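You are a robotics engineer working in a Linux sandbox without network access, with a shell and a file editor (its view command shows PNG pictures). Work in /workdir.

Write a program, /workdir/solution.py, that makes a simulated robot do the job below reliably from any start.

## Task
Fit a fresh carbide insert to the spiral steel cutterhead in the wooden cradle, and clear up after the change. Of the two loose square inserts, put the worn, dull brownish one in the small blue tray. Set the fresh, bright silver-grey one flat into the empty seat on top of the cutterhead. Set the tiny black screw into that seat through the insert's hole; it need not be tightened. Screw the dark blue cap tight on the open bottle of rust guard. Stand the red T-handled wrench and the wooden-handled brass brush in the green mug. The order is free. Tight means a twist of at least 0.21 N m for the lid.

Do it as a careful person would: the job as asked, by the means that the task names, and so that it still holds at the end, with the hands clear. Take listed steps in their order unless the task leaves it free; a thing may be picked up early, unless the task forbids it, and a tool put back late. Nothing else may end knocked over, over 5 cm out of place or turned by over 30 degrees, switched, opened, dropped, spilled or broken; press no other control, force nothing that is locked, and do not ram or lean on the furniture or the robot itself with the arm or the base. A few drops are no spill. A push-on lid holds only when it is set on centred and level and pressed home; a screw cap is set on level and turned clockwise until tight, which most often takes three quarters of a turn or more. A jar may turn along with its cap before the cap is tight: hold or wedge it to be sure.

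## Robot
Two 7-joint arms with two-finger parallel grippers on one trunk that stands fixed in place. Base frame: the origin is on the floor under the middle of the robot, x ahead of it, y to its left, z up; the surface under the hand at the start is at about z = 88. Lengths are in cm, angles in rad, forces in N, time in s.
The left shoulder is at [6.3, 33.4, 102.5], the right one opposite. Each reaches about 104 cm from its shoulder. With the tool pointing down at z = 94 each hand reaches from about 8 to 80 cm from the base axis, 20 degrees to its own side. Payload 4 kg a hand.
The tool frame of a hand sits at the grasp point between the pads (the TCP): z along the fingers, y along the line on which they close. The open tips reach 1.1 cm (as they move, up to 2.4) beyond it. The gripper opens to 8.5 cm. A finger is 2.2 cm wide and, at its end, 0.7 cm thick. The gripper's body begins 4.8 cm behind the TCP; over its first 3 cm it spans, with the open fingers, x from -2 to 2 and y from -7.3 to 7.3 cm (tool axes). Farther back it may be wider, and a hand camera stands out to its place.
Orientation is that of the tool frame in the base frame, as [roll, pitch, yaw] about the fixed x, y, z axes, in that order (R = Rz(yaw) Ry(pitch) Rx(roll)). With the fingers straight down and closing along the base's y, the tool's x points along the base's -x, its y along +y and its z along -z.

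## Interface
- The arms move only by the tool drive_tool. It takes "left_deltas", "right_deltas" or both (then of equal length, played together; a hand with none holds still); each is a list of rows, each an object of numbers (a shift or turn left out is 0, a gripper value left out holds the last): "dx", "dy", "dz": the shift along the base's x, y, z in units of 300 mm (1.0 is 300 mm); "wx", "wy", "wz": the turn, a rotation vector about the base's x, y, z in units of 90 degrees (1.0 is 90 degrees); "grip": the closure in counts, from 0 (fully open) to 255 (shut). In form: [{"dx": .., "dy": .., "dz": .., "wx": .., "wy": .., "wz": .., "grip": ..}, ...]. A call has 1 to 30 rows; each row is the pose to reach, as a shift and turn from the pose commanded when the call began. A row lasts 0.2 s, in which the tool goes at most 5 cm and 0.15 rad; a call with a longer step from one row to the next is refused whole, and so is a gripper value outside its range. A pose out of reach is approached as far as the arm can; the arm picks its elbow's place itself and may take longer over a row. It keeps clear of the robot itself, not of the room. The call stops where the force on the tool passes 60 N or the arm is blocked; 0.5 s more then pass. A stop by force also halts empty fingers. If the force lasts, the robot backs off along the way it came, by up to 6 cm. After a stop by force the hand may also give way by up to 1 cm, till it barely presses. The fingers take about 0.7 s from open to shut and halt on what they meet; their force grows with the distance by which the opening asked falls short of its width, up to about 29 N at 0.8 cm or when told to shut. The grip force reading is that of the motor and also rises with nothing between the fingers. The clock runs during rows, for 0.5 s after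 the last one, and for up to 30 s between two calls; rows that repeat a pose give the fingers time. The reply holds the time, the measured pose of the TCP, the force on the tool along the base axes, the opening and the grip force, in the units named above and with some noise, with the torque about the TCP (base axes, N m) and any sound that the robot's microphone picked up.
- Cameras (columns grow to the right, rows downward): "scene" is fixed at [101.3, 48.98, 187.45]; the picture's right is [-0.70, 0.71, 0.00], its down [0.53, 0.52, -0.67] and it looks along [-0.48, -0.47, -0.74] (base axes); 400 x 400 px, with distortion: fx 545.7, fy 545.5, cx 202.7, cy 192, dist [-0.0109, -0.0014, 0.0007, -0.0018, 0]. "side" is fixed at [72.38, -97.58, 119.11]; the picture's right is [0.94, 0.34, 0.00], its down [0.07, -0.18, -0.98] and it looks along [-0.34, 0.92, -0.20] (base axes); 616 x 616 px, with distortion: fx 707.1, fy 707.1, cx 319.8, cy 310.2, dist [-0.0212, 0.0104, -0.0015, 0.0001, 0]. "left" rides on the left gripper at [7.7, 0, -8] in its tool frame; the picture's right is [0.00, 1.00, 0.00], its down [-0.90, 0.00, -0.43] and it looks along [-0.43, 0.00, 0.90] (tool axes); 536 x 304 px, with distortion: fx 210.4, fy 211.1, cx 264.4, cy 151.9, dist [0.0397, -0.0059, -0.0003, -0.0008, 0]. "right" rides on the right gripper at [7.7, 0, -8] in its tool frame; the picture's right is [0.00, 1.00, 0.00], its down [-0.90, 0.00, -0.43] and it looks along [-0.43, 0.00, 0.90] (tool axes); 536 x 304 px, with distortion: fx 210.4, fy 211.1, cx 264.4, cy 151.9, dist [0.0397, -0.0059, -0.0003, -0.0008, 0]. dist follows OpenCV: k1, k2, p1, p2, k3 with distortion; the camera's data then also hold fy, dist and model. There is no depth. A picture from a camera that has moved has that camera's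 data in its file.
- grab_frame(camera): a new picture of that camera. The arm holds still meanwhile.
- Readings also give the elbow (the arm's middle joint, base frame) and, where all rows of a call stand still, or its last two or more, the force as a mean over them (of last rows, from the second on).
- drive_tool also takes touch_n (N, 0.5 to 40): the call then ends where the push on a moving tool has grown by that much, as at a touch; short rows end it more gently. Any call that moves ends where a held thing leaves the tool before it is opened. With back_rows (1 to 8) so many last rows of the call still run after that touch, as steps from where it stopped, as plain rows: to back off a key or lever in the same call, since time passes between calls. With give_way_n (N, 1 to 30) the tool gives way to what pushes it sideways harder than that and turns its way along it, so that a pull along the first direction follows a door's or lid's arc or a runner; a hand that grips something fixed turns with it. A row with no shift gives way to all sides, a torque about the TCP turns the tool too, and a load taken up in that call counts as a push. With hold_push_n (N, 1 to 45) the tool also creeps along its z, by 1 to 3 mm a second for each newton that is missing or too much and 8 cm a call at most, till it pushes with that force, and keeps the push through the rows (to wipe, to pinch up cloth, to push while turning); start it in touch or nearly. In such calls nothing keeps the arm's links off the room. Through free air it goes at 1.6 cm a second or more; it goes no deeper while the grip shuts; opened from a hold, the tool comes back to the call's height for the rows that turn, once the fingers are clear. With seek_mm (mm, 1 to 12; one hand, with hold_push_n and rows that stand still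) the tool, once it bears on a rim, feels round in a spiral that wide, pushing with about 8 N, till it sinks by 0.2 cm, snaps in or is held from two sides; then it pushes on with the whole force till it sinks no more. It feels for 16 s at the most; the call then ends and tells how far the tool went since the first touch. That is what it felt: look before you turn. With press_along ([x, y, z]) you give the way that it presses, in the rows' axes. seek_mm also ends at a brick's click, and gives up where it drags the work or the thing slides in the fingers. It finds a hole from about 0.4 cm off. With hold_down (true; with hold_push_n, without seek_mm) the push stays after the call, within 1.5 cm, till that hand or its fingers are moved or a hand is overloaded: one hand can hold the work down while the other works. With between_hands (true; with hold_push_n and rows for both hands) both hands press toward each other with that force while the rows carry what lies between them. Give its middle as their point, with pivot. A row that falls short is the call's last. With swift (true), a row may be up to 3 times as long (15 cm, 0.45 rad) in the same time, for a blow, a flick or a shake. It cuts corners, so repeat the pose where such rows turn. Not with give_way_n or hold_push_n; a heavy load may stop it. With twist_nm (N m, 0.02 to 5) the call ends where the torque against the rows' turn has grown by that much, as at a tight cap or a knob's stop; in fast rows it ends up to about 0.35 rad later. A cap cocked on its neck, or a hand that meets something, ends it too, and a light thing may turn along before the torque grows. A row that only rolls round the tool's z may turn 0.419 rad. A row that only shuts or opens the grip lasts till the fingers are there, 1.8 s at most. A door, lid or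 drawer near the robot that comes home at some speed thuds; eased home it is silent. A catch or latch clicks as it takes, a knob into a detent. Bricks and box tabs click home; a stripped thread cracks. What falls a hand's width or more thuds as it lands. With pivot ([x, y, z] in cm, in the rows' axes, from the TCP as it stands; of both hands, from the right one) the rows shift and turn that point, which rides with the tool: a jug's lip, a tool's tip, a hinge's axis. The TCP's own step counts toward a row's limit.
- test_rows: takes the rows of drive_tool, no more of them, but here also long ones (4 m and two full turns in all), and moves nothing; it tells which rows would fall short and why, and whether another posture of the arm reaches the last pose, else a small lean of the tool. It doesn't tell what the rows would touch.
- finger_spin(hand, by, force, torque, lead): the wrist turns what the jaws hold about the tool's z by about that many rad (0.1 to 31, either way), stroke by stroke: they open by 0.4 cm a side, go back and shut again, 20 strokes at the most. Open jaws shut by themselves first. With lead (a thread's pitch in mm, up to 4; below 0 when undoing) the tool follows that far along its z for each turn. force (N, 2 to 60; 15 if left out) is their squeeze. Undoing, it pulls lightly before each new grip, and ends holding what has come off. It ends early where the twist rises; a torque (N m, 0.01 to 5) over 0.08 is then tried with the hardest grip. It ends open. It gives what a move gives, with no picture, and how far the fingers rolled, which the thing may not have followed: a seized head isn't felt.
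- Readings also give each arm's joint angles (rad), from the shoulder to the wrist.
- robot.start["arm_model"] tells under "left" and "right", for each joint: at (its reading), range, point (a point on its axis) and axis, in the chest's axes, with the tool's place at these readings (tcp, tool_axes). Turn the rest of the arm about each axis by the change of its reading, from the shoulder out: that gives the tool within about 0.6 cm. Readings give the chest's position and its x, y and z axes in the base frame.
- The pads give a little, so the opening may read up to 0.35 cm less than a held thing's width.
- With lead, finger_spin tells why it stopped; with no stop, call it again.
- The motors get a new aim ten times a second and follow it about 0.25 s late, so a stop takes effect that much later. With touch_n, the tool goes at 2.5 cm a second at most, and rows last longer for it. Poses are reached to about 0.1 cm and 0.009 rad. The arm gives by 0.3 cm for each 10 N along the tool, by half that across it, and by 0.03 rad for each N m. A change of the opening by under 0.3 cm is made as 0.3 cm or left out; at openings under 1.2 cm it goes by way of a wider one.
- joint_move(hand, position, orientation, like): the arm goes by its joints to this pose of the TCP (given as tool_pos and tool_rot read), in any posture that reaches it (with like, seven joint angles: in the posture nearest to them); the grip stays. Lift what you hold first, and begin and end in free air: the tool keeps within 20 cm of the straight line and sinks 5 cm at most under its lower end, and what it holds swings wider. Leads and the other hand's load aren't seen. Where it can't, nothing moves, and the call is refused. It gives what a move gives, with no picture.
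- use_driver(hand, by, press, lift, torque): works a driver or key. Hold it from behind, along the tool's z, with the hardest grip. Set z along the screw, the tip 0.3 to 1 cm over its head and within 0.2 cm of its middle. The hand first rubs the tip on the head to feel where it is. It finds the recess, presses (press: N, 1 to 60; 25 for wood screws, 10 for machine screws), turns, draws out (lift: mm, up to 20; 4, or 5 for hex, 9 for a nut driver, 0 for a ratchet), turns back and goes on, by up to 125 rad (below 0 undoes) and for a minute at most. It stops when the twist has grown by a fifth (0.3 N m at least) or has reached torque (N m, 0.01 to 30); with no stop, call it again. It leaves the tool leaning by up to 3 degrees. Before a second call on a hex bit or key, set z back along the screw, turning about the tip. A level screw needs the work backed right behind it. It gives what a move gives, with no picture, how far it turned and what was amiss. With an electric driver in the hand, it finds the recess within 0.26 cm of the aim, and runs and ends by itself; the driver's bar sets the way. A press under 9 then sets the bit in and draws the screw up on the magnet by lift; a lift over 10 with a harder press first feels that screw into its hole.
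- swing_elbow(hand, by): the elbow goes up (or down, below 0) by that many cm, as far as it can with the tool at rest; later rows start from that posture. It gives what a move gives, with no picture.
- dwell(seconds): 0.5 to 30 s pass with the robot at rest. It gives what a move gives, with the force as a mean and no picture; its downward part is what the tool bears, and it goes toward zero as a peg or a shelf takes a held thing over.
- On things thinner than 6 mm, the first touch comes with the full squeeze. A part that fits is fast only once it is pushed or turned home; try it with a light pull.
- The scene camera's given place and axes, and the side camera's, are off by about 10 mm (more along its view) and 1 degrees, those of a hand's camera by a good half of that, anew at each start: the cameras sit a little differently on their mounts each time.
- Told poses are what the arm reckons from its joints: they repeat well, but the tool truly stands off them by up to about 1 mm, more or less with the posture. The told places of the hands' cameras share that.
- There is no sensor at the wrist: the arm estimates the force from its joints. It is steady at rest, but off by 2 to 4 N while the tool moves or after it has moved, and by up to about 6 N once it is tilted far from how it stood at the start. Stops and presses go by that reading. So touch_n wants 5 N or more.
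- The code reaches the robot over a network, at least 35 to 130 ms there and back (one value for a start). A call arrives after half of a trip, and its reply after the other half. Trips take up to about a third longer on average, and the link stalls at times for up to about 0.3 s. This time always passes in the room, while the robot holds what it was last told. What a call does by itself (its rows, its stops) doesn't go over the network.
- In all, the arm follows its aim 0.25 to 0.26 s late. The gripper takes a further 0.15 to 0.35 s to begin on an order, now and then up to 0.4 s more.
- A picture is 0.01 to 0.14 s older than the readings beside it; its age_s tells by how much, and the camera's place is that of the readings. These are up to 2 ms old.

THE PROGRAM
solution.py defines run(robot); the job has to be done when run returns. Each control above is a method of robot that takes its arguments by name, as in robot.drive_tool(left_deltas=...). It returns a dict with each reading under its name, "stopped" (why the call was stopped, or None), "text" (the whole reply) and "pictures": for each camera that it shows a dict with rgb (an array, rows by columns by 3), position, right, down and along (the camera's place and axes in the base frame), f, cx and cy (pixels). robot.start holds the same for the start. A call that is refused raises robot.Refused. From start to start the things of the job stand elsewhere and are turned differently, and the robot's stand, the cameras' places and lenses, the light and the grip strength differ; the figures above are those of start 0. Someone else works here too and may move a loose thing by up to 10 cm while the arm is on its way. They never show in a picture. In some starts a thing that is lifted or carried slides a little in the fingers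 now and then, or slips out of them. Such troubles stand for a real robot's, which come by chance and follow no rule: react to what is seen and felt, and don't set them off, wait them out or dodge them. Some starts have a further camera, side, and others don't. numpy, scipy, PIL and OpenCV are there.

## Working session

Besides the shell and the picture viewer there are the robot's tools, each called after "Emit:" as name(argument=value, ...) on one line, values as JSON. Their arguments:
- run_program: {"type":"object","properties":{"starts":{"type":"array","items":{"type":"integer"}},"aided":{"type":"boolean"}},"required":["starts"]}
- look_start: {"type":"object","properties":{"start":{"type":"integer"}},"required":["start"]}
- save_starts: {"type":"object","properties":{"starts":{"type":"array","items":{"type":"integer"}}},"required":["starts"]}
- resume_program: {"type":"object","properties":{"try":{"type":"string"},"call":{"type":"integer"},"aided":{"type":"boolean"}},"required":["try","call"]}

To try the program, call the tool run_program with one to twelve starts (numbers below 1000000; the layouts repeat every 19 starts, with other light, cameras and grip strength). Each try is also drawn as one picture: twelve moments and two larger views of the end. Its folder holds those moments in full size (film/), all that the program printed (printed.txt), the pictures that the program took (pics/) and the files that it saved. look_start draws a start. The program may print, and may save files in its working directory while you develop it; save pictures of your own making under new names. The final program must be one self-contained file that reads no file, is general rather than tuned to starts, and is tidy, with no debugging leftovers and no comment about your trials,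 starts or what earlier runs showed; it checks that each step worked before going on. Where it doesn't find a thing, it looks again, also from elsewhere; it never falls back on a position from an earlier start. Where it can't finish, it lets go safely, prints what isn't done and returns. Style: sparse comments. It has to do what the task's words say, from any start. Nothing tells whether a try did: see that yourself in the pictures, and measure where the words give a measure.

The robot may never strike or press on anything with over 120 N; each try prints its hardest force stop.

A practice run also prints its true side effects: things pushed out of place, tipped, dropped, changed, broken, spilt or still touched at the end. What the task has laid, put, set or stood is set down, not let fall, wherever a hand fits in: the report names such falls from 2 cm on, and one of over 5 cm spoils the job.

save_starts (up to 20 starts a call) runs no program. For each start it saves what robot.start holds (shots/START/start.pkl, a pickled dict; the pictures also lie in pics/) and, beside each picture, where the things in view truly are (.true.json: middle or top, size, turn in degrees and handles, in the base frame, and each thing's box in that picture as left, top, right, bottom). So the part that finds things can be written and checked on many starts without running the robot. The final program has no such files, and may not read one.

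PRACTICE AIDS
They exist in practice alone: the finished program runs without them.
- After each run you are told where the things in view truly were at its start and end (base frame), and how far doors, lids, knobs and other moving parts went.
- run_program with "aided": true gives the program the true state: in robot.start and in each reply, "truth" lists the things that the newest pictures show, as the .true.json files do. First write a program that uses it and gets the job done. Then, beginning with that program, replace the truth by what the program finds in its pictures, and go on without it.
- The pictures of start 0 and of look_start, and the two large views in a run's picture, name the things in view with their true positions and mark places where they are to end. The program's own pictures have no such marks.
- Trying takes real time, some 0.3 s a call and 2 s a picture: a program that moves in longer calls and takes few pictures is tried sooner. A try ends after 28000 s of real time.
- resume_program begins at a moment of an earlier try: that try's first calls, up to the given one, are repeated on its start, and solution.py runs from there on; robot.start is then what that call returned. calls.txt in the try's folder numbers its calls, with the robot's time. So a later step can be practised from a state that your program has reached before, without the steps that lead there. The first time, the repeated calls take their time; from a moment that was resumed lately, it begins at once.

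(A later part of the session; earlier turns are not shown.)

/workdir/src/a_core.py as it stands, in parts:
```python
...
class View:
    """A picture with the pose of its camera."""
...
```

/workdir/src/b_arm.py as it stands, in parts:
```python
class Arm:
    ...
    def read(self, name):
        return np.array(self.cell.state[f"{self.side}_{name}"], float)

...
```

Emit:
run_program(starts=[0,1,2,3,4,5], aided=true)

```text
start 0: the program ran to its end; ended at 66 s after 47 calls; force stops 0; side effects: none; picture: runs/005_start0/film.png
truly, at the start (base frame, cm): worn carbide insert middle [44.7, -28.6, 88.1], turned 27.0 degrees; insert tray middle [50.5, -13.4, 88.8], turned -170.0 degrees; carbide insert middle [44.2, -38.1, 88.1], turned 96.0 degrees; top insert seat top [52.9, 7.0, 95.2], turned -108.0 degrees; insert screw middle [46.1, -19.1, 88.4], turned 156.0 degrees; rust guard bottle middle [35.7, -49.0, 96.1], turned 50.0 degrees; star wrench middle [65.6, -16.4, 88.9], turned -129.0 degrees; mug top [33.8, 3.9, 88.7], turned 60.0 degrees; brass brush middle [61.1, 6.9, 88.9], turned -87.0 degrees; helical cutterhead middle [52.9, 8.0, 92.3], turned -90.0 degrees; mug middle [34.7, 5.5, 92.7], turned 60.0 degrees; lid middle [30.0, -25.0, 88.8], turned -90.0 degrees; cutterhead cradle middle [52.9, 7.0, 90.3], turned -90.0 degrees; polishing block middle [53.4, -26.0, 89.6], turned -5.0 degrees; walnut panel middle [55.9, -39.0, 88.9], turned -90.0 degrees; bench dog middle [68.4, 11.9, 89.1], turned -10.0 degrees
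truly, at the end (base frame, cm): worn carbide insert middle [44.7, -28.6, 88.1], turned 27.0 degrees; insert tray middle [50.5, -13.4, 88.8], turned -170.0 degrees; carbide insert middle [44.2, -38.1, 88.1], turned 96.0 degrees; top insert seat top [52.9, 7.0, 95.2], turned -108.0 degrees; insert screw middle [46.1, -19.1, 88.4], turned 156.0 degrees; rust guard bottle middle [35.7, -49.0, 96.1], turned 50.0 degrees; star wrench middle [65.6, -16.4, 88.9], turned -129.0 degrees; mug top [33.8, 3.9, 88.7], turned 60.0 degrees; brass brush middle [61.1, 6.9, 88.9], turned -87.0 degrees; beech blank middle [32.4, -63.0, 90.0], turned -85.0 degrees; wax tin lid middle [45.4, -65.0, 91.6], turned -90.0 degrees; wax tin middle [45.4, -65.0, 89.9], turned -90.0 degrees; pine board middle [41.5, 74.0, 89.4], turned -90.0 degrees; sanding block middle [53.4, -55.0, 89.5], turned -5.0 degrees; walnut peg middle [33.5, 89.0, 92.2], slid to 0.0 (shut 0.0, open 2.0); low-angle block plane middle [58.4, 63.5, 90.6], turned -86.0 degrees
truly, parts that move: walnut peg slides from 0 (shut) to 20 (open) mm: 0 at the start, 0 to 0 on the way, 0 at the end
ht 2 None 0.49 0.86 pred [-0.48  0.44 -0.94  1.38  0.55  1.1  -0.49] got [-0.468  0.438 -0.913  1.374  0.539  1.101 -0.48 ] tidy [ 0.11  0.3  -0.    1.4   0.06  1.01 -0.13] [ 0.07 -0.    0.  ]
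right 3 None 0.5 0.86 pred [-0.18  0.63 -1.02  1.19  0.63  1.11 -0.23] got [-0.178  0.634 -1.021  1.18   0.634  1.115 -0.229] tidy [ 0.33  0.45 -0.    1.21 -0.11  1.01  0.22] [ 0.05  0.08 -0.02]
right 4 None 0.5 0.77 pred [-0.7   0.41 -1.49  1.55  0.33  1.3   0.27] got [-0.705  0.403 -1.491  1.555  0.339  1.3    0.267] tidy [ 0.33  0.1  -0.    1.58 -0.18  1.28  0.75] [-0.02 -0.03 -0.01]
right 5 None 0.39 0.69 pred [-0.76  0.56 -1.84  1.69  0.33  1.33  0.67] got [-0.754  0.56  -1.836  1.689  0.33   1.335  0.658] tidy [ 0.4   0.   -0.    1.72 -0.35  1.36  1.41] [ 0.01  0.02 -0.05]
right 6 None 0.42 0.47 pred [-1.56  0.27 -2.23  1.72  0.21  1.59 -0.51] got [-1.529  0.283 -2.217  1.719  0.22   1.592 -0.524] tidy [ 0.41 -0.17 -0.    1.74 -0.    1.57 -0.23] [ 0.02 -0.   -0.04]
park 0.07140342148636458 None [-1.857  0.48  -1.744  1.274  0.499  1.913 -0.51 ]
left 0 None 0.41 0.41 pred [-0.44 -0.58  0.02  2.12 -0.26  1.25  0.67] got [-0.426 -0.576  0.024  2.124 -0.253  1.243  0.661] tidy [-0.47 -0.58  0.    2.12 -0.27  1.25  0.69] [ 0.01  0.05 -0.04]
left 1 None 0.44 0.67 pred [-0.8  -0.13 -0.76  1.84  0.06  0.98 -0.35] got [-0.853 -0.134 -0.805  1.841  0.038  0.974 -0.333] tidy [ 0.1  -0.1   0.    1.86  0.22  1.   -0.53] [ 0.07  0.08 -0.07]
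left 2 None 0.48 0.86 pred [-0.5   0.45 -0.97  1.38  0.58  1.11 -0.51] got [-0.457  0.428 -0.885  1.377  0.515  1.091 -0.469] tidy [ 0.12  0.3   0.    1.4   0.06  1.01 -0.13] [ 0.03  0.06 -0.06]
left 3 None 0.5 0.86 pred [-0.17  0.62 -0.99  1.19  0.61  1.1  -0.22] got [-0.178  0.621 -1.     1.192  0.614  1.096 -0.227] tidy [ 0.33  0.45  0.    1.21 -0.1   1.01  0.22] [ 0.02 -0.   -0.08]
left 4 None 0.35 0.77 pred [-0.7   0.39 -1.46  1.55  0.31  1.3   0.3 ] got [-0.71   0.403 -1.484  1.553  0.323  1.299  0.284] tidy [ 0.33  0.09  0.    1.58 -0.18  1.28  0.75] [-0.01  0.13 -0.06]
left 5 None 0.4 0.69 pred [-0.77  0.55 -1.84  1.69  0.31  1.33  0.68] got [-0.771  0.555 -1.84   1.695  0.318  1.328  0.675] tidy [ 0.4  -0.    0.    1.72 -0.35  1.36  1.41] [-0.06  0.09 -0.04]
left 6 None 0.42 0.47 pred [-1.57  0.27 -2.24  1.72  0.21  1.59 -0.51] got [-1.573  0.278 -2.244  1.723  0.213  1.587 -0.511] tidy [ 0.41 -0.17  0.    1.74  0.    1.57 -0.23] [-0.05  0.12 -0.04]
park 0.07984581429161253 None [-1.864  0.473 -1.738  1.276  0.494  1.908 -0.508]

start 1: the program ran to its end; ended at 69 s after 47 calls; force stops 0; side effects: none; picture: runs/005_start1/film.png
truly, at the start (base frame, cm): worn carbide insert middle [28.7, -27.8, 88.1], turned 154.0 degrees; insert tray middle [34.5, -3.0, 88.8], turned 115.0 degrees; carbide insert middle [29.6, -10.8, 88.1], turned 68.0 degrees; top insert seat top [52.9, 12.0, 95.2], turned -108.0 degrees; insert screw middle [28.8, 25.2, 88.4], turned -129.0 degrees; rust guard bottle middle [44.6, -24.7, 96.1], turned -12.0 degrees; star wrench middle [80.0, -13.2, 88.9], turned -78.0 degrees; mug top [38.2, 44.1, 88.7], turned 47.0 degrees; brass brush middle [61.1, 11.9, 88.9], turned -87.0 degrees; helical cutterhead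 middle [52.9, 13.0, 92.3], turned -90.0 degrees; cutterhead cradle middle [52.9, 12.0, 90.3], turned -90.0 degrees; lid middle [30.0, -20.0, 88.8], turned -90.0 degrees; mug middle [39.4, 45.4, 92.7], turned 47.0 degrees; waterstone middle [52.4, 41.0, 89.8], turned -90.0 degrees; polishing block middle [53.4, -21.0, 89.6], turned -5.0 degrees; bench dog middle [68.4, 17.0, 89.1], turned -10.0 degrees
truly, at the end (base frame, cm): worn carbide insert middle [28.7, -27.8, 88.1], turned 154.0 degrees; insert tray middle [34.5, -3.0, 88.8], turned 115.0 degrees; carbide insert middle [29.6, -10.8, 88.1], turned 68.0 degrees; top insert seat top [52.9, 12.0, 95.2], turned -108.0 degrees; insert screw middle [28.8, 25.2, 88.4], turned -129.0 degrees; rust guard bottle middle [44.6, -24.7, 96.1], turned -12.0 degrees; star wrench middle [80.0, -13.2, 88.9], turned -78.0 degrees; mug top [38.2, 44.1, 88.7], turned 47.0 degrees; brass brush middle [61.1, 11.9, 88.9], turned -87.0 degrees; beech blank middle [32.4, -58.0, 90.0], turned -85.0 degrees; mug middle [39.4, 45.4, 92.7], turned 47.0 degrees; wax tin lid middle [45.4, -60.0, 91.6], turned -90.0 degrees; wax tin middle [45.4, -60.0, 89.9], turned -90.0 degrees; pine board middle [41.4, 79.0, 89.4], turned -90.0 degrees; sanding block middle [53.4, -50.0, 89.5], turned -5.0 degrees; wooden mallet middle [44.4, -76.0, 91.0], turned 2.0 degrees
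ht 2 None 0.48 0.86 pred [-0.5   0.46 -0.98  1.38  0.58  1.11 -0.51] got [-0.468  0.431 -0.904  1.379  0.525  1.094 -0.464] tidy [ 0.11  0.3  -0.    1.4   0.06  1.01 -0.13] [-0.03  0.02 -0.03]
right 3 None 0.5 0.86 pred [-0.18  0.62 -1.    1.19  0.62  1.11 -0.22] got [-0.183  0.628 -1.012  1.185  0.616  1.108 -0.216] tidy [ 0.33  0.45 -0.    1.21 -0.11  1.01  0.23] [-0.03 -0.01 -0.02]
right 4 None 0.5 0.77 pred [-0.7   0.39 -1.47  1.55  0.32  1.3   0.29] got [-0.702  0.4   -1.482  1.55   0.328  1.304  0.279] tidy [ 0.33  0.09 -0.    1.58 -0.18  1.28  0.75] [-0.05 -0.05  0.02]
right 5 None 0.4 0.69 pred [-0.77  0.55 -1.83  1.69  0.32  1.33  0.68] got [-0.756  0.555 -1.827  1.686  0.321  1.337  0.674] tidy [ 0.4   0.   -0.    1.72 -0.35  1.36  1.41] [-0.    0.02 -0.03]
right 6 None 0.42 0.47 pred [-1.57  0.27 -2.24  1.72  0.21  1.59 -0.51] got [-1.562  0.272 -2.229  1.717  0.208  1.592 -0.504] tidy [ 0.4  -0.17 -0.    1.74 -0.    1.57 -0.23] [-0.   -0.01 -0.01]
park 0.07710680553426941 None [-1.866  0.471 -1.742  1.276  0.492  1.908 -0.504]
left 0 None 0.41 0.41 pred [-0.43 -0.58  0.02  2.12 -0.25  1.24  0.66] got [-0.426 -0.571  0.017  2.119 -0.248  1.248  0.649] tidy [-0.47 -0.58  0.    2.12 -0.27  1.25  0.69] [-0.01  0.03 -0.02]
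left 1 None 0.44 0.67 pred [-0.79 -0.13 -0.76  1.84  0.06  0.98 -0.36] got [-0.937 -0.14  -0.869  1.834  0.016  0.983 -0.309] tidy [ 0.1  -0.1   0.    1.86  0.22  1.   -0.53] [ 0.07  0.05 -0.01]
left 2 None 0.45 0.86 pred [-0.52  0.48 -1.04  1.38  0.63  1.13 -0.54] got [-0.483  0.454 -0.956  1.372  0.571  1.117 -0.504] tidy [ 0.11  0.3   0.    1.4   0.06  1.01 -0.14] [ 0.01 -0.02 -0.12]
left 3 None 0.35 0.85 pred [-0.19  0.64 -1.05  1.19  0.66  1.12 -0.25] got [-0.188  0.648 -1.058  1.176  0.663  1.129 -0.25 ] tidy [ 0.33  0.45  0.    1.21 -0.11  1.    0.22] [ 0.06 -0.08  0.01]
left 4 None 0.35 0.77 pred [-0.7   0.43 -1.53  1.55  0.38  1.31  0.23] got [-0.702  0.445 -1.541  1.55   0.391  1.323  0.218] tidy [ 0.33  0.09  0.    1.58 -0.18  1.27  0.75] [ 0.01  0.09 -0.05]
left 5 None 0.4 0.69 pred [-0.74  0.61 -1.88  1.69  0.38  1.35  0.61] got [-0.731  0.604 -1.873  1.691  0.382  1.353  0.602] tidy [ 0.4  -0.    0.    1.72 -0.35  1.35  1.41] [ 0.02  0.06 -0.04]
left 6 None 0.42 0.47 pred [-1.53  0.28 -2.22  1.72  0.22  1.59 -0.53] got [-1.497  0.288 -2.194  1.717  0.225  1.597 -0.541] tidy [ 0.41 -0.17  0.    1.74 -0.    1.57 -0.23] [ 0.04  0.06 -0.04]
park 0.05577466374231643 None [-1.848  0.473 -1.723  1.269  0.49   1.916 -0.51 ]

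start 2: the program ran to its end; ended at 64 s after 47 calls; force stops 0; side effects: none; picture: runs/005_start2/film.png
truly, at the start (base frame, cm): worn carbide insert middle [31.0, 19.6, 88.1], turned 140.0 degrees; insert tray middle [52.1, -3.2, 88.8], turned 179.0 degrees; carbide insert middle [39.9, -11.5, 88.1], turned 64.0 degrees; top insert seat top [52.9, 22.0, 95.2], turned -108.0 degrees; insert screw middle [50.4, 2.4, 88.4], turned 20.0 degrees; rust guard bottle middle [26.3, -17.6, 96.1], turned -30.0 degrees; star wrench middle [78.1, -0.1, 88.9], turned 164.0 degrees; mug top [32.8, 12.2, 88.7], turned -179.0 degrees; brass brush middle [61.1, 21.9, 88.9], turned -87.0 degrees; mug middle [31.0, 12.2, 92.7], turned -179.0 degrees; lid middle [30.0, -10.0, 88.8], turned -90.0 degrees; polishing block middle [53.4, -11.0, 89.6], turned -5.0 degrees; helical cutterhead middle [52.9, 23.0, 92.3], turned -90.0 degrees; walnut panel middle [55.9, -24.0, 88.9], turned -90.0 degrees; cutterhead cradle middle [52.9, 22.0, 90.3], turned -90.0 degrees; sanding block middle [53.4, -40.0, 89.5], turned -5.0 degrees
truly, at the end (base frame, cm): worn carbide insert middle [31.0, 19.6, 88.1], turned 140.0 degrees; insert tray middle [52.1, -3.2, 88.8], turned 179.0 degrees; carbide insert middle [39.9, -11.5, 88.1], turned 64.0 degrees; top insert seat top [52.9, 22.0, 95.2], turned -108.0 degrees; insert screw middle [50.4, 2.4, 88.4], turned 20.0 degrees; rust guard bottle middle [26.3, -17.6, 96.1], turned -30.0 degrees; star wrench middle [78.1, -0.1, 88.9], turned 164.0 degrees; mug top [32.8, 12.2, 88.7], turned -179.0 degrees; brass brush middle [61.1, 21.9, 88.9], turned -87.0 degrees; beech blank middle [32.4, -48.0, 90.0], turned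 -85.0 degrees; wax tin lid middle [45.4, -50.0, 91.6], turned -90.0 degrees; wax tin middle [45.4, -50.0, 89.9], turned -90.0 degrees; wooden mallet middle [44.4, -66.0, 91.0], turned 2.0 degrees; waterstone middle [52.4, 51.0, 89.8], turned -90.0 degrees; beeswax puck middle [56.4, -52.0, 89.1], turned -90.0 degrees; sanding block middle [53.4, -40.0, 89.5], turned -5.0 degrees
ht 2 None 0.48 0.86 pred [-0.49  0.45 -0.95  1.38  0.56  1.11 -0.5 ] got [-0.466  0.438 -0.923  1.379  0.555  1.105 -0.494] tidy [ 0.12  0.3  -0.    1.4   0.06  1.01 -0.14] [ 0.03  0.   -0.06]
right 3 None 0.5 0.85 pred [-0.18  0.63 -1.03  1.19  0.64  1.11 -0.24] got [-0.188  0.634 -1.037  1.194  0.648  1.108 -0.241] tidy [ 0.33  0.45 -0.    1.21 -0.1   1.    0.22] [ 0.02  0.01 -0.07]
right 4 None 0.35 0.77 pred [-0.7   0.42 -1.5   1.55  0.35  1.31  0.26] got [-0.712  0.414 -1.513  1.557  0.349  1.304  0.251] tidy [ 0.33  0.09 -0.    1.58 -0.18  1.27  0.75] [-0.11 -0.01 -0.05]
right 5 None 0.4 0.69 pred [-0.76  0.58 -1.85  1.69  0.34  1.34  0.65] got [-0.766  0.579 -1.864  1.7    0.346  1.33   0.648] tidy [ 0.4  -0.   -0.    1.72 -0.35  1.36  1.41] [-0.05 -0.05 -0.02]
right 6 None 0.42 0.47 pred [-1.55  0.27 -2.23  1.72  0.21  1.59 -0.52] got [-1.529  0.286 -2.231  1.723  0.229  1.592 -0.543] tidy [ 0.41 -0.17 -0.    1.74 -0.    1.57 -0.23] [-0.09 -0.01 -0.05]
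park 0.06447515042612206 None [-1.855  0.483 -1.752  1.274  0.508  1.918 -0.522]
left 0 None 0.41 0.41 pred [-0.44 -0.58  0.02  2.12 -0.26  1.25  0.67] got [-0.431 -0.579  0.019  2.122 -0.251  1.244  0.661] tidy [-0.48 -0.58  0.    2.12 -0.27  1.25  0.7 ] [-0.05 -0.02  0.03]
left 1 None 0.44 0.67 pred [-0.8  -0.13 -0.76  1.84  0.06  0.98 -0.35] got [-0.881 -0.14  -0.827  1.841  0.033  0.979 -0.325] tidy [ 0.1  -0.11  0.    1.86  0.22  1.   -0.53] [ 0.   -0.    0.03]
left 2 None 0.47 0.86 pred [-0.51  0.46 -0.99  1.38  0.59  1.12 -0.52] got [-0.48   0.435 -0.92   1.382  0.532  1.093 -0.475] tidy [ 0.11  0.3   0.    1.4   0.06  1.01 -0.13] [-0.02 -0.02 -0.04]
left 3 None 0.5 0.85 pred [-0.18  0.63 -1.02  1.19  0.63  1.11 -0.23] got [-0.188  0.63  -1.028  1.196  0.641  1.103 -0.237] tidy [ 0.33  0.45  0.    1.21 -0.11  1.    0.23] [-0.02 -0.04 -0.05]
left 4 None 0.35 0.77 pred [-0.71  0.41 -1.49  1.55  0.34  1.31  0.27] got [-0.709  0.419 -1.506  1.552  0.349  1.307  0.262] tidy [ 0.33  0.09  0.    1.58 -0.18  1.27  0.75] [-0.04 -0.03 -0.02]
left 5 None 0.4 0.69 pred [-0.76  0.57 -1.85  1.69  0.34  1.34  0.65] got [-0.761  0.576 -1.854  1.696  0.342  1.332  0.653] tidy [ 0.4   0.    0.    1.72 -0.35  1.36  1.41] [-0.05  0.   -0.03]
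left 6 None 0.42 0.47 pred [-1.56  0.27 -2.24  1.72  0.21  1.59 -0.51] got [-1.557  0.279 -2.236  1.723  0.216  1.588 -0.517] tidy [ 0.4  -0.17  0.    1.74 -0.    1.57 -0.23] [ 0.01  0.04 -0.06]
park 0.07494333104669937 None [-1.859  0.482 -1.745  1.274  0.499  1.916 -0.511]

start 3: the program ran to its end; ended at 66 s after 47 calls; force stops 0; side effects: none; picture: runs/005_start3/film.png
truly, at the start (base frame, cm): worn carbide insert middle [37.2, -33.9, 88.1], turned -165.0 degrees; insert tray middle [48.5, -15.0, 88.8], turned -1.0 degrees; carbide insert middle [46.1, -25.9, 88.1], turned 54.0 degrees; top insert seat top [52.9, 7.0, 95.2], turned -108.0 degrees; insert screw middle [44.0, 15.2, 88.4], turned 19.0 degrees; rust guard bottle middle [37.3, -47.3, 96.1], turned -96.0 degrees; star wrench middle [76.0, -16.7, 88.9], turned -111.0 degrees; mug top [34.3, 27.4, 88.7], turned -98.0 degrees; brass brush middle [61.1, 6.9, 88.9], turned -87.0 degrees; helical cutterhead middle [52.9, 8.0, 92.3], turned -90.0 degrees; lid middle [30.0, -25.0, 88.8], turned -90.0 degrees; polishing block middle [53.4, -26.0, 89.6], turned -5.0 degrees; cutterhead cradle middle [52.9, 7.0, 90.3], turned -90.0 degrees; mug middle [34.1, 25.6, 92.7], turned -98.0 degrees; walnut panel middle [55.9, -39.0, 88.9], turned -90.0 degrees; bench dog middle [68.4, 11.9, 89.1], turned -10.0 degrees
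truly, at the end (base frame, cm): worn carbide insert middle [37.2, -33.9, 88.1], turned -165.0 degrees; insert tray middle [48.5, -15.0, 88.8], turned -1.0 degrees; carbide insert middle [46.1, -25.9, 88.1], turned 54.0 degrees; top insert seat top [52.9, 7.0, 95.2], turned -108.0 degrees; insert screw middle [44.0, 15.2, 88.4], turned 19.0 degrees; rust guard bottle middle [37.3, -47.3, 96.1], turned -96.0 degrees; star wrench middle [76.0, -16.7, 88.9], turned -111.0 degrees; mug top [34.3, 27.4, 88.7], turned -98.0 degrees; brass brush middle [61.1, 6.9, 88.9], turned -87.0 degrees; beech blank middle [32.4, -63.0, 90.0], turned -85.0 degrees; wax tin lid middle [45.4, -65.0, 91.6], turned -90.0 degrees; wax tin middle [45.4, -65.0, 89.9], turned -90.0 degrees; pine board middle [41.5, 74.0, 89.4], turned -90.0 degrees; sanding block middle [53.4, -55.0, 89.5], turned -5.0 degrees; mug middle [34.1, 25.6, 92.7], turned -98.0 degrees; beeswax puck middle [56.4, -67.0, 89.1], turned -90.0 degrees
04  0.08]
right 2 None 0.48 0.86 pred [-0.5   0.45 -0.97  1.38  0.58  1.11 -0.51] got [-0.478  0.44  -0.929  1.377  0.546  1.101 -0.483] tidy [ 0.11  0.3  -0.    1.4   0.06  1.01 -0.13] [ 0.06 -0.   -0.01]
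right 3 None 0.5 0.86 pred [-0.18  0.63 -1.03  1.19  0.64  1.11 -0.23] got [-0.182  0.63  -1.021  1.183  0.632  1.115 -0.229] tidy [ 0.33  0.45 -0.    1.21 -0.11  1.01  0.23] [-0.04  0.03  0.01]
right 4 None 0.5 0.77 pred [-0.7   0.4  -1.49  1.55  0.33  1.3   0.28] got [-0.703  0.4   -1.485  1.55   0.332  1.304  0.274] tidy [ 0.33  0.09 -0.    1.58 -0.18  1.28  0.75] [-0.   -0.02  0.08]
right 5 None 0.4 0.69 pred [-0.77  0.56 -1.84  1.69  0.32  1.33  0.68] got [-0.761  0.557 -1.838  1.688  0.325  1.335  0.67 ] tidy [ 0.4   0.   -0.    1.72 -0.35  1.36  1.41] [0.01 0.01 0.09]
right 6 None 0.42 0.47 pred [-1.57  0.27 -2.24  1.72  0.21  1.59 -0.51] got [-1.534  0.274 -2.217  1.712  0.216  1.599 -0.52 ] tidy [ 0.41 -0.17 -0.    1.74 -0.    1.57 -0.23] [0.   0.02 0.08]
park 0.06804157567944813 None [-1.854  0.478 -1.74   1.269  0.499  1.918 -0.51 ]
left 0 None 0.41 0.41 pred [-0.44 -0.58  0.02  2.12 -0.26  1.25  0.67] got [-0.428 -0.578  0.021  2.121 -0.251  1.246  0.661] tidy [-0.48 -0.58  0.    2.12 -0.27  1.25  0.69] [-0.04 -0.03  0.01]
left 1 None 0.44 0.67 pred [-0.8  -0.13 -0.76  1.84  0.06  0.98 -0.35] got [-0.871 -0.136 -0.82   1.834  0.04   0.988 -0.33 ] tidy [ 0.1  -0.11  0.    1.86  0.22  1.   -0.53] [-0.02  0.03  0.04]
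left 2 None 0.48 0.86 pred [-0.5   0.46 -0.98  1.38  0.58  1.11 -0.51] got [-0.468  0.436 -0.913  1.374  0.538  1.103 -0.482] tidy [ 0.11  0.3   0.    1.4   0.06  1.01 -0.13] [0.07 0.03 0.01]
left 3 None 0.5 0.85 pred [-0.18  0.63 -1.02  1.19  0.63  1.11 -0.23] got [-0.182  0.634 -1.031  1.182  0.644  1.121 -0.237] tidy [ 0.33  0.45  0.    1.21 -0.11  1.    0.23] [ 0.02 -0.01  0.01]
left 4 None 0.5 0.77 pred [-0.71  0.41 -1.5   1.55  0.35  1.31  0.26] got [-0.709  0.415 -1.511  1.553  0.354  1.309  0.25 ] tidy [ 0.33  0.09  0.    1.58 -0.18  1.28  0.75] [-0.03  0.06  0.01]
left 5 None 0.39 0.69 pred [-0.76  0.58 -1.85  1.69  0.34  1.34  0.65] got [-0.761  0.571 -1.848  1.691  0.337  1.335  0.656] tidy [ 0.4  -0.    0.    1.72 -0.35  1.36  1.41] [0.03 0.05 0.01]
left 6 None 0.42 0.47 pred [-1.56  0.27 -2.24  1.72  0.21  1.59 -0.51] got [-1.545  0.276 -2.227  1.717  0.216  1.597 -0.525] tidy [ 0.41 -0.17  0.    1.74 -0.    1.57 -0.23] [-0.05  0.06  0.01]
park 0.07017676986522892 None [-1.855  0.482 -1.747  1.276  0.504  1.916 -0.518]

start 4: the program ran to its end; ended at 66 s after 47 calls; force stops 0; side effects: none; picture: runs/005_start4/film.png
truly, at the start (base frame, cm): worn carbide insert middle [33.7, 5.4, 88.1], turned 66.0 degrees; insert tray middle [24.9, 3.7, 88.8], turned -116.0 degrees; carbide insert middle [40.5, -26.4, 88.1], turned -25.0 degrees; top insert seat top [47.9, 17.0, 95.2], turned -108.0 degrees; insert screw middle [32.3, 20.2, 88.4], turned 158.0 degrees; rust guard bottle middle [22.4, -30.3, 96.1], turned 144.0 degrees; star wrench middle [70.5, -6.0, 88.9], turned -12.0 degrees; mug top [30.0, 48.2, 88.7], turned 65.0 degrees; brass brush middle [56.1, 16.9, 88.9], turned -87.0 degrees; helical cutterhead middle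 [47.9, 18.0, 92.3], turned -90.0 degrees; lid middle [25.0, -15.0, 88.8], turned -90.0 degrees; polishing block middle [48.4, -16.0, 89.6], turned -5.0 degrees; cutterhead cradle middle [47.9, 17.0, 90.3], turned -90.0 degrees; walnut panel middle [50.9, -29.0, 88.9], turned -90.0 degrees; bench dog middle [63.4, 21.9, 89.1], turned -10.0 degrees; bench dog middle [64.2, 5.9, 89.1], turned 5.0 degrees
truly, at the end (base frame, cm): worn carbide insert middle [33.7, 5.4, 88.1], turned 66.0 degrees; insert tray middle [24.9, 3.7, 88.8], turned -116.0 degrees; carbide insert middle [40.5, -26.4, 88.1], turned -25.0 degrees; top insert seat top [47.9, 17.0, 95.2], turned -108.0 degrees; insert screw middle [32.3, 20.2, 88.4], turned 158.0 degrees; rust guard bottle middle [22.4, -30.3, 96.1], turned 144.0 degrees; star wrench middle [70.5, -6.0, 88.9], turned -12.0 degrees; mug top [30.0, 48.2, 88.7], turned 65.0 degrees; brass brush middle [56.1, 16.9, 88.9], turned -87.0 degrees; mug middle [30.8, 49.8, 92.7], turned 65.0 degrees; beech blank middle [27.4, -53.0, 90.0], turned -85.0 degrees; wax tin lid middle [40.4, -55.0, 91.6], turned -90.0 degrees; wax tin middle [40.4, -55.0, 89.9], turned -90.0 degrees; wooden mallet middle [39.4, -71.0, 91.0], turned 2.0 degrees; waterstone middle [47.4, 46.0, 89.8], turned -90.0 degrees; beeswax puck middle [51.4, -57.0, 89.1], turned -90.0 degrees
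.04]
right 2 None 0.47 0.86 pred [-0.51  0.46 -0.99  1.38  0.59  1.12 -0.51] got [-0.473  0.429 -0.911  1.384  0.529  1.091 -0.473] tidy [ 0.11  0.3  -0.    1.4   0.06  1.01 -0.13] [-0.03  0.05  0.01]
right 3 None 0.5 0.85 pred [-0.18  0.63 -1.01  1.19  0.62  1.11 -0.23] got [-0.182  0.63  -1.025  1.185  0.634  1.114 -0.232] tidy [ 0.33  0.45 -0.    1.21 -0.11  1.    0.23] [-0.09  0.14  0.04]
right 4 None 0.5 0.77 pred [-0.7   0.41 -1.49  1.55  0.34  1.31  0.27] got [-0.707  0.414 -1.501  1.55   0.344  1.307  0.262] tidy [ 0.33  0.09 -0.    1.58 -0.18  1.28  0.75] [-0.07  0.01  0.04]
right 5 None 0.4 0.69 pred [-0.76  0.57 -1.85  1.69  0.34  1.33  0.66] got [-0.761  0.572 -1.85   1.693  0.337  1.333  0.656] tidy [ 0.4   0.   -0.    1.72 -0.35  1.36  1.41] [-0.03 -0.04  0.  ]
right 6 None 0.42 0.47 pred [-1.56  0.27 -2.24  1.72  0.21  1.59 -0.51] got [-1.566  0.279 -2.243  1.719  0.213  1.59  -0.518] tidy [ 0.4  -0.17 -0.    1.74  0.    1.57 -0.23] [-0.04  0.03  0.06]
park 0.07709021932367421 None [-1.864  0.48  -1.752  1.274  0.499  1.915 -0.518]
left 0 None 0.41 0.41 pred [-0.42 -0.58  0.02  2.12 -0.25  1.24  0.65] got [-0.424 -0.572  0.017  2.117 -0.25   1.246  0.66 ] tidy [-0.47 -0.58  0.    2.12 -0.27  1.25  0.69] [ 0.02 -0.03  0.06]
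left 1 None 0.44 0.67 pred [-0.79 -0.13 -0.76  1.84  0.06  0.98 -0.36] got [-0.939 -0.136 -0.88   1.827  0.024  0.991 -0.311] tidy [ 0.1  -0.1   0.    1.86  0.22  1.   -0.54] [0.07 0.03 0.05]
left 2 None 0.46 0.86 pred [-0.53  0.48 -1.04  1.38  0.63  1.13 -0.54] got [-0.483  0.456 -0.956  1.367  0.567  1.121 -0.499] tidy [ 0.12  0.3   0.    1.4   0.06  1.01 -0.14] [ 0.07 -0.   -0.01]
left 3 None 0.35 0.85 pred [-0.19  0.64 -1.05  1.19  0.66  1.12 -0.25] got [-0.188  0.653 -1.068  1.171  0.675  1.14  -0.251] tidy [ 0.33  0.45  0.    1.21 -0.1   1.    0.22] [ 0.11 -0.03  0.03]
left 4 None 0.35 0.77 pred [-0.7   0.44 -1.54  1.55  0.39  1.32  0.22] got [-0.698  0.45  -1.548  1.546  0.4    1.33   0.213] tidy [ 0.33  0.09  0.    1.58 -0.18  1.27  0.75] [0.03 0.06 0.05]
left 5 None 0.39 0.69 pred [-0.73  0.61 -1.88  1.69  0.39  1.35  0.6 ] got [-0.731  0.602 -1.871  1.688  0.379  1.354  0.611] tidy [ 0.4  -0.    0.    1.72 -0.35  1.35  1.41] [0.03 0.03 0.06]
left 6 None 0.42 0.47 pred [-1.53  0.28 -2.22  1.72  0.22  1.59 -0.53] got [-1.489  0.284 -2.192  1.712  0.229  1.599 -0.539] tidy [ 0.41 -0.17  0.    1.74  0.    1.57 -0.23] [ 0.09  0.02 -0.01]
park 0.05367671090251536 None [-1.847  0.476 -1.726  1.267  0.496  1.918 -0.499]

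start 5: the program ran to its end; ended at 64 s after 47 calls; force stops 0; side effects: none; picture: runs/005_start5/film.png
truly, at the start (base frame, cm): worn carbide insert middle [41.7, -23.2, 88.1], turned 82.0 degrees; insert tray middle [43.5, -13.9, 88.8], turned -86.0 degrees; carbide insert middle [58.0, -17.4, 88.1], turned 152.0 degrees; top insert seat top [52.9, 2.0, 95.2], turned -108.0 degrees; insert screw middle [34.3, -30.5, 88.4], turned 27.0 degrees; rust guard bottle middle [33.7, -40.1, 96.1], turned 55.0 degrees; star wrench middle [72.7, -23.3, 88.9], turned 159.0 degrees; mug top [28.2, 32.4, 88.7], turned -11.0 degrees; brass brush middle [61.1, 1.9, 88.9], turned -87.0 degrees; helical cutterhead middle [52.9, 3.0, 92.3], turned -90.0 degrees; lid middle [30.0, -30.0, 88.8], turned -90.0 degrees; cutterhead cradle middle [52.9, 2.0, 90.3], turned -90.0 degrees; polishing block middle [53.4, -31.0, 89.6], turned -5.0 degrees; walnut panel middle [55.9, -44.0, 88.9], turned -90.0 degrees; mug middle [30.0, 32.1, 92.7], turned -11.0 degrees
truly, at the end (base frame, cm): worn carbide insert middle [41.7, -23.2, 88.1], turned 82.0 degrees; insert tray middle [43.5, -13.9, 88.8], turned -86.0 degrees; carbide insert middle [58.0, -17.4, 88.1], turned 152.0 degrees; top insert seat top [52.9, 2.0, 95.2], turned -108.0 degrees; insert screw middle [34.3, -30.5, 88.4], turned 27.0 degrees; rust guard bottle middle [33.7, -40.1, 96.1], turned 55.0 degrees; star wrench middle [72.7, -23.3, 88.9], turned 159.0 degrees; mug top [28.2, 32.4, 88.7], turned -11.0 degrees; brass brush middle [61.1, 1.9, 88.9], turned -87.0 degrees; beech blank middle [32.4, -68.0, 90.0], turned -85.0 degrees; wax tin lid middle [45.4, -70.0, 91.6], turned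 -90.0 degrees; pine board middle [41.5, 69.0, 89.4], turned -90.0 degrees; mug middle [30.0, 32.1, 92.7], turned -11.0 degrees; walnut peg middle [33.5, 84.0, 92.2], slid to 0.0 (shut 0.0, open 2.0); sanding block middle [53.4, -60.0, 89.5], turned -5.0 degrees; pegged joint middle [33.5, 84.0, 90.2], turned -90.0 degrees
truly, parts that move: walnut peg slides from 0 (shut) to 20 (open) mm: 0 at the start, 0 to 0 on the way, 0 at the end
4  0.03]
right 2 None 0.48 0.86 pred [-0.49  0.45 -0.97  1.38  0.58  1.11 -0.51] got [-0.471  0.443 -0.932  1.374  0.56   1.11  -0.497] tidy [ 0.12  0.3  -0.    1.4   0.06  1.01 -0.14] [ 0.02  0.01 -0.07]
right 3 None 0.5 0.86 pred [-0.18  0.63 -1.04  1.18  0.65  1.12 -0.24] got [-0.176  0.63  -1.023  1.187  0.644  1.114 -0.239] tidy [ 0.33  0.45 -0.    1.21 -0.1   1.01  0.22] [ 0.01  0.03 -0.06]
right 4 None 0.5 0.76 pred [-0.7   0.41 -1.49  1.55  0.34  1.31  0.27] got [-0.698  0.415 -1.501  1.548  0.349  1.312  0.253] tidy [ 0.33  0.09 -0.    1.58 -0.18  1.28  0.75] [-0.04  0.06 -0.02]
right 5 None 0.4 0.68 pred [-0.76  0.57 -1.85  1.69  0.34  1.34  0.65] got [-0.763  0.564 -1.845  1.691  0.332  1.333  0.661] tidy [ 0.4  -0.   -0.    1.72 -0.35  1.36  1.41] [0.04 0.03 0.04]
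right 6 None 0.42 0.47 pred [-1.56  0.27 -2.24  1.71  0.21  1.59 -0.51] got [-1.539  0.269 -2.215  1.712  0.211  1.597 -0.511] tidy [ 0.41 -0.17 -0.    1.73 -0.    1.57 -0.23] [ 0.    0.02 -0.03]
park 0.06949649019993553 None [-1.855  0.478 -1.745  1.276  0.503  1.916 -0.511]
left 0 None 0.41 0.41 pred [-0.44 -0.58  0.02  2.12 -0.26  1.25  0.67] got [-0.429 -0.578  0.023  2.124 -0.255  1.239  0.661] tidy [-0.48 -0.57  0.    2.12 -0.27  1.25  0.69] [ 0.03  0.05 -0.  ]
left 1 None 0.44 0.67 pred [-0.8  -0.13 -0.76  1.84  0.06  0.98 -0.35] got [-0.874 -0.136 -0.822  1.838  0.037  0.979 -0.332] tidy [ 0.1  -0.11  0.    1.86  0.22  1.   -0.53] [0.11 0.05 0.04]
left 2 None 0.48 0.86 pred [-0.5   0.46 -0.99  1.38  0.59  1.12 -0.51] got [-0.48   0.438 -0.93   1.381  0.548  1.098 -0.492] tidy [ 0.11  0.3   0.    1.4   0.06  1.01 -0.13] [0.04 0.03 0.05]
left 3 None 0.5 0.86 pred [-0.18  0.63 -1.03  1.19  0.64  1.11 -0.24] got [-0.18   0.623 -1.012  1.192  0.627  1.101 -0.232] tidy [ 0.33  0.45  0.    1.21 -0.11  1.01  0.23] [ 0.01 -0.02 -0.02]
left 4 None 0.36 0.77 pred [-0.7   0.4  -1.48  1.55  0.32  1.3   0.28] got [-0.71   0.414 -1.508  1.552  0.351  1.306  0.253] tidy [ 0.33  0.09  0.    1.58 -0.18  1.28  0.75] [0.01 0.05 0.05]
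left 5 None 0.39 0.69 pred [-0.76  0.57 -1.85  1.69  0.34  1.34  0.65] got [-0.752  0.578 -1.85   1.689  0.342  1.34   0.644] tidy [ 0.4   0.    0.    1.72 -0.35  1.36  1.41] [-0.02  0.05 -0.02]
left 6 None 0.42 0.47 pred [-1.56  0.27 -2.23  1.72  0.21  1.59 -0.52] got [-1.539  0.279 -2.225  1.717  0.223  1.595 -0.529] tidy [ 0.41 -0.17  0.    1.74 -0.    1.57 -0.23] [ 0.02  0.07 -0.01]
park 0.06697986455274374 None [-1.868  0.478 -1.752  1.279  0.503  1.908 -0.513]
```

```bash
cd /workdir; ls runs; cat runs/005_start0/printed.txt; tail -3 runs/005_start0/calls.txt
```

```text
002_start0
003_start0
004_start0
005_start0
005_start1
005_start2
005_start3
005_start4
005_start5
right 0 None 0.41 0.41 pred [-0.43 -0.57  0.02  2.12 -0.25  1.24  0.66] got [-0.419 -0.574  0.026  2.122 -0.248  1.241  0.658] tidy [-0.47 -0.57 -0.    2.12 -0.27  1.25  0.69] [-0.02 -0.03 -0.05]
right 1 None 0.44 0.67 pred [-0.78 -0.13 -0.75  1.84  0.06  0.98 -0.36] got [-0.819 -0.126 -0.784  1.836  0.059  0.984 -0.349] tidy [ 0.1  -0.1  -0.    1.86  0.22  1.   -0.53] [ 0.01  0.01 -0.03]
right 2 None 0.49 0.86 pred [-0.48  0.44 -0.94  1.38  0.55  1.1  -0.49] got [-0.468  0.438 -0.913  1.374  0.539  1.101 -0.48 ] tidy [ 0.11  0.3  -0.    1.4   0.06  1.01 -0.13] [ 0.07 -0.    0.  ]
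right 3 None 0.5 0.86 pred [-0.18  0.63 -1.02  1.19  0.63  1.11 -0.23] got [-0.178  0.634 -1.021  1.18   0.634  1.115 -0.229] tidy [ 0.33  0.45 -0.    1.21 -0.11  1.01  0.22] [ 0.05  0.08 -0.02]
right 4 None 0.5 0.77 pred [-0.7   0.41 -1.49  1.55  0.33  1.3   0.27] got [-0.705  0.403 -1.491  1.555  0.339  1.3    0.267] tidy [ 0.33  0.1  -0.    1.58 -0.18  1.28  0.75] [-0.02 -0.03 -0.01]
right 5 None 0.39 0.69 pred [-0.76  0.56 -1.84  1.69  0.33  1.33  0.67] got [-0.754  0.56  -1.836  1.689  0.33   1.335  0.658] tidy [ 0.4   0.   -0.    1.72 -0.35  1.36  1.41] [ 0.01  0.02 -0.05]
right 6 None 0.42 0.47 pred [-1.56  0.27 -2.23  1.72  0.21  1.59 -0.51] got [-1.529  0.283 -2.217  1.719  0.22   1.592 -0.524] tidy [ 0.41 -0.17 -0.    1.74 -0.    1.57 -0.23] [ 0.02 -0.   -0.04]
park 0.07140342148636458 None [-1.857  0.48  -1.744  1.274  0.499  1.913 -0.51 ]
left 0 None 0.41 0.41 pred [-0.44 -0.58  0.02  2.12 -0.26  1.25  0.67] got [-0.426 -0.576  0.024  2.124 -0.253  1.243  0.661] tidy [-0.47 -0.58  0.    2.12 -0.27  1.25  0.69] [ 0.01  0.05 -0.04]
left 1 None 0.44 0.67 pred [-0.8  -0.13 -0.76  1.84  0.06  0.98 -0.35] got [-0.853 -0.134 -0.805  1.841  0.038  0.974 -0.333] tidy [ 0.1  -0.1   0.    1.86  0.22  1.   -0.53] [ 0.07  0.08 -0.07]
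left 2 None 0.48 0.86 pred [-0.5   0.45 -0.97  1.38  0.58  1.11 -0.51] got [-0.457  0.428 -0.885  1.377  0.515  1.091 -0.469] tidy [ 0.12  0.3   0.    1.4   0.06  1.01 -0.13] [ 0.03  0.06 -0.06]
left 3 None 0.5 0.86 pred [-0.17  0.62 -0.99  1.19  0.61  1.1  -0.22] got [-0.178  0.621 -1.     1.192  0.614  1.096 -0.227] tidy [ 0.33  0.45  0.    1.21 -0.1   1.01  0.22] [ 0.02 -0.   -0.08]
left 4 None 0.35 0.77 pred [-0.7   0.39 -1.46  1.55  0.31  1.3   0.3 ] got [-0.71   0.403 -1.484  1.553  0.323  1.299  0.284] tidy [ 0.33  0.09  0.    1.58 -0.18  1.28  0.75] [-0.01  0.13 -0.06]
left 5 None 0.4 0.69 pred [-0.77  0.55 -1.84  1.69  0.31  1.33  0.68] got [-0.771  0.555 -1.84   1.695  0.318  1.328  0.675] tidy [ 0.4  -0.    0.    1.72 -0.35  1.36  1.41] [-0.06  0.09 -0.04]
left 6 None 0.42 0.47 pred [-1.57  0.27 -2.24  1.72  0.21  1.59 -0.51] got [-1.573  0.278 -2.244  1.723  0.213  1.587 -0.511] tidy [ 0.41 -0.17  0.    1.74  0.    1.57 -0.23] [-0.05  0.12 -0.04]
park 0.07984581429161253 None [-1.864  0.473 -1.738  1.276  0.494  1.908 -0.508]
45 62.2 s grab_frame
46 63.8 s drive_tool
47 66.4 s drive_tool
```

```bash
cd /workdir; cat > tools/dev.py <<'E'
import sys,pickle,glob,os,time
import numpy as np,cv2
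np.set_printoptions(precision=3,suppress=True,linewidth=220)
for f in sorted(glob.glob('/workdir/src/[a-w]_*.py')):
    exec(compile(open(f).read(),f,'exec'))
def mkview(d):
    v=View.__new__(View); v.__dict__.update(d)
    if isinstance(v.rgb,bytes): v.rgb=cv2.imdecode(np.frombuffer(v.rgb,np.uint8),1)
    return v
def load(run):
    out,truth=pickle.load(open(f'/workdir/runs/{run}/views.pkl','rb'))
    return [mkview(d) for d in out],truth
def save(name,ims,cols=None,rgb=True):
    if not isinstance(ims,list): ims=[ims]
    ims=[np.dstack([i]*3) if i.ndim==2 else i for i in ims]
    ims=[np.clip(i,0,255).astype(np.uint8) for i in ims]
    cols=cols or len(ims)
    H=max(i.shape[0] for i in ims);W=max(i.shape[1] for i in ims)
    ims=[cv2.copyMakeBorder(i,0,H-i.shape[0],0,W-i.shape[1],0) for i in ims]
    while len(ims)%cols: ims.append(np.zeros_like(ims[0]))
    o=np.vstack([np.hstack(ims[i:i+cols]) for i in range(0,len(ims),cols)])
    cv2.imwrite(f'/workdir/view/{name}.png',o[:,:,::-1] if rgb else o)
def zoom(i,s): return cv2.resize(i,None,fx=s,fy=s,interpolation=cv2.INTER_CUBIC)
def label(i,t,y=12):
    i=np.ascontiguousarray(i); cv2.putText(i,str(t),(2,y),0,0.42,(255,255,0),1); return i
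E
cat > tools/t1.py <<'E'
from dev import *
vs,tr=load('005_start2')
save('a',[label(v.rgb.copy(),v.side+v.tag) for v in vs if v.tag!='start'],3)
r=[v for v in vs if v.side=='right' and v.tag.startswith('survey')]
med=np.median([v.rgb for v in r],0).astype(np.uint8)
g=lambda i:(255*(i/255.)**0.6)
save('b',[zoom(g(med[170:304,60:480]),4)])
E
cd tools; python3 t1.py
```

```text
(no output)
```

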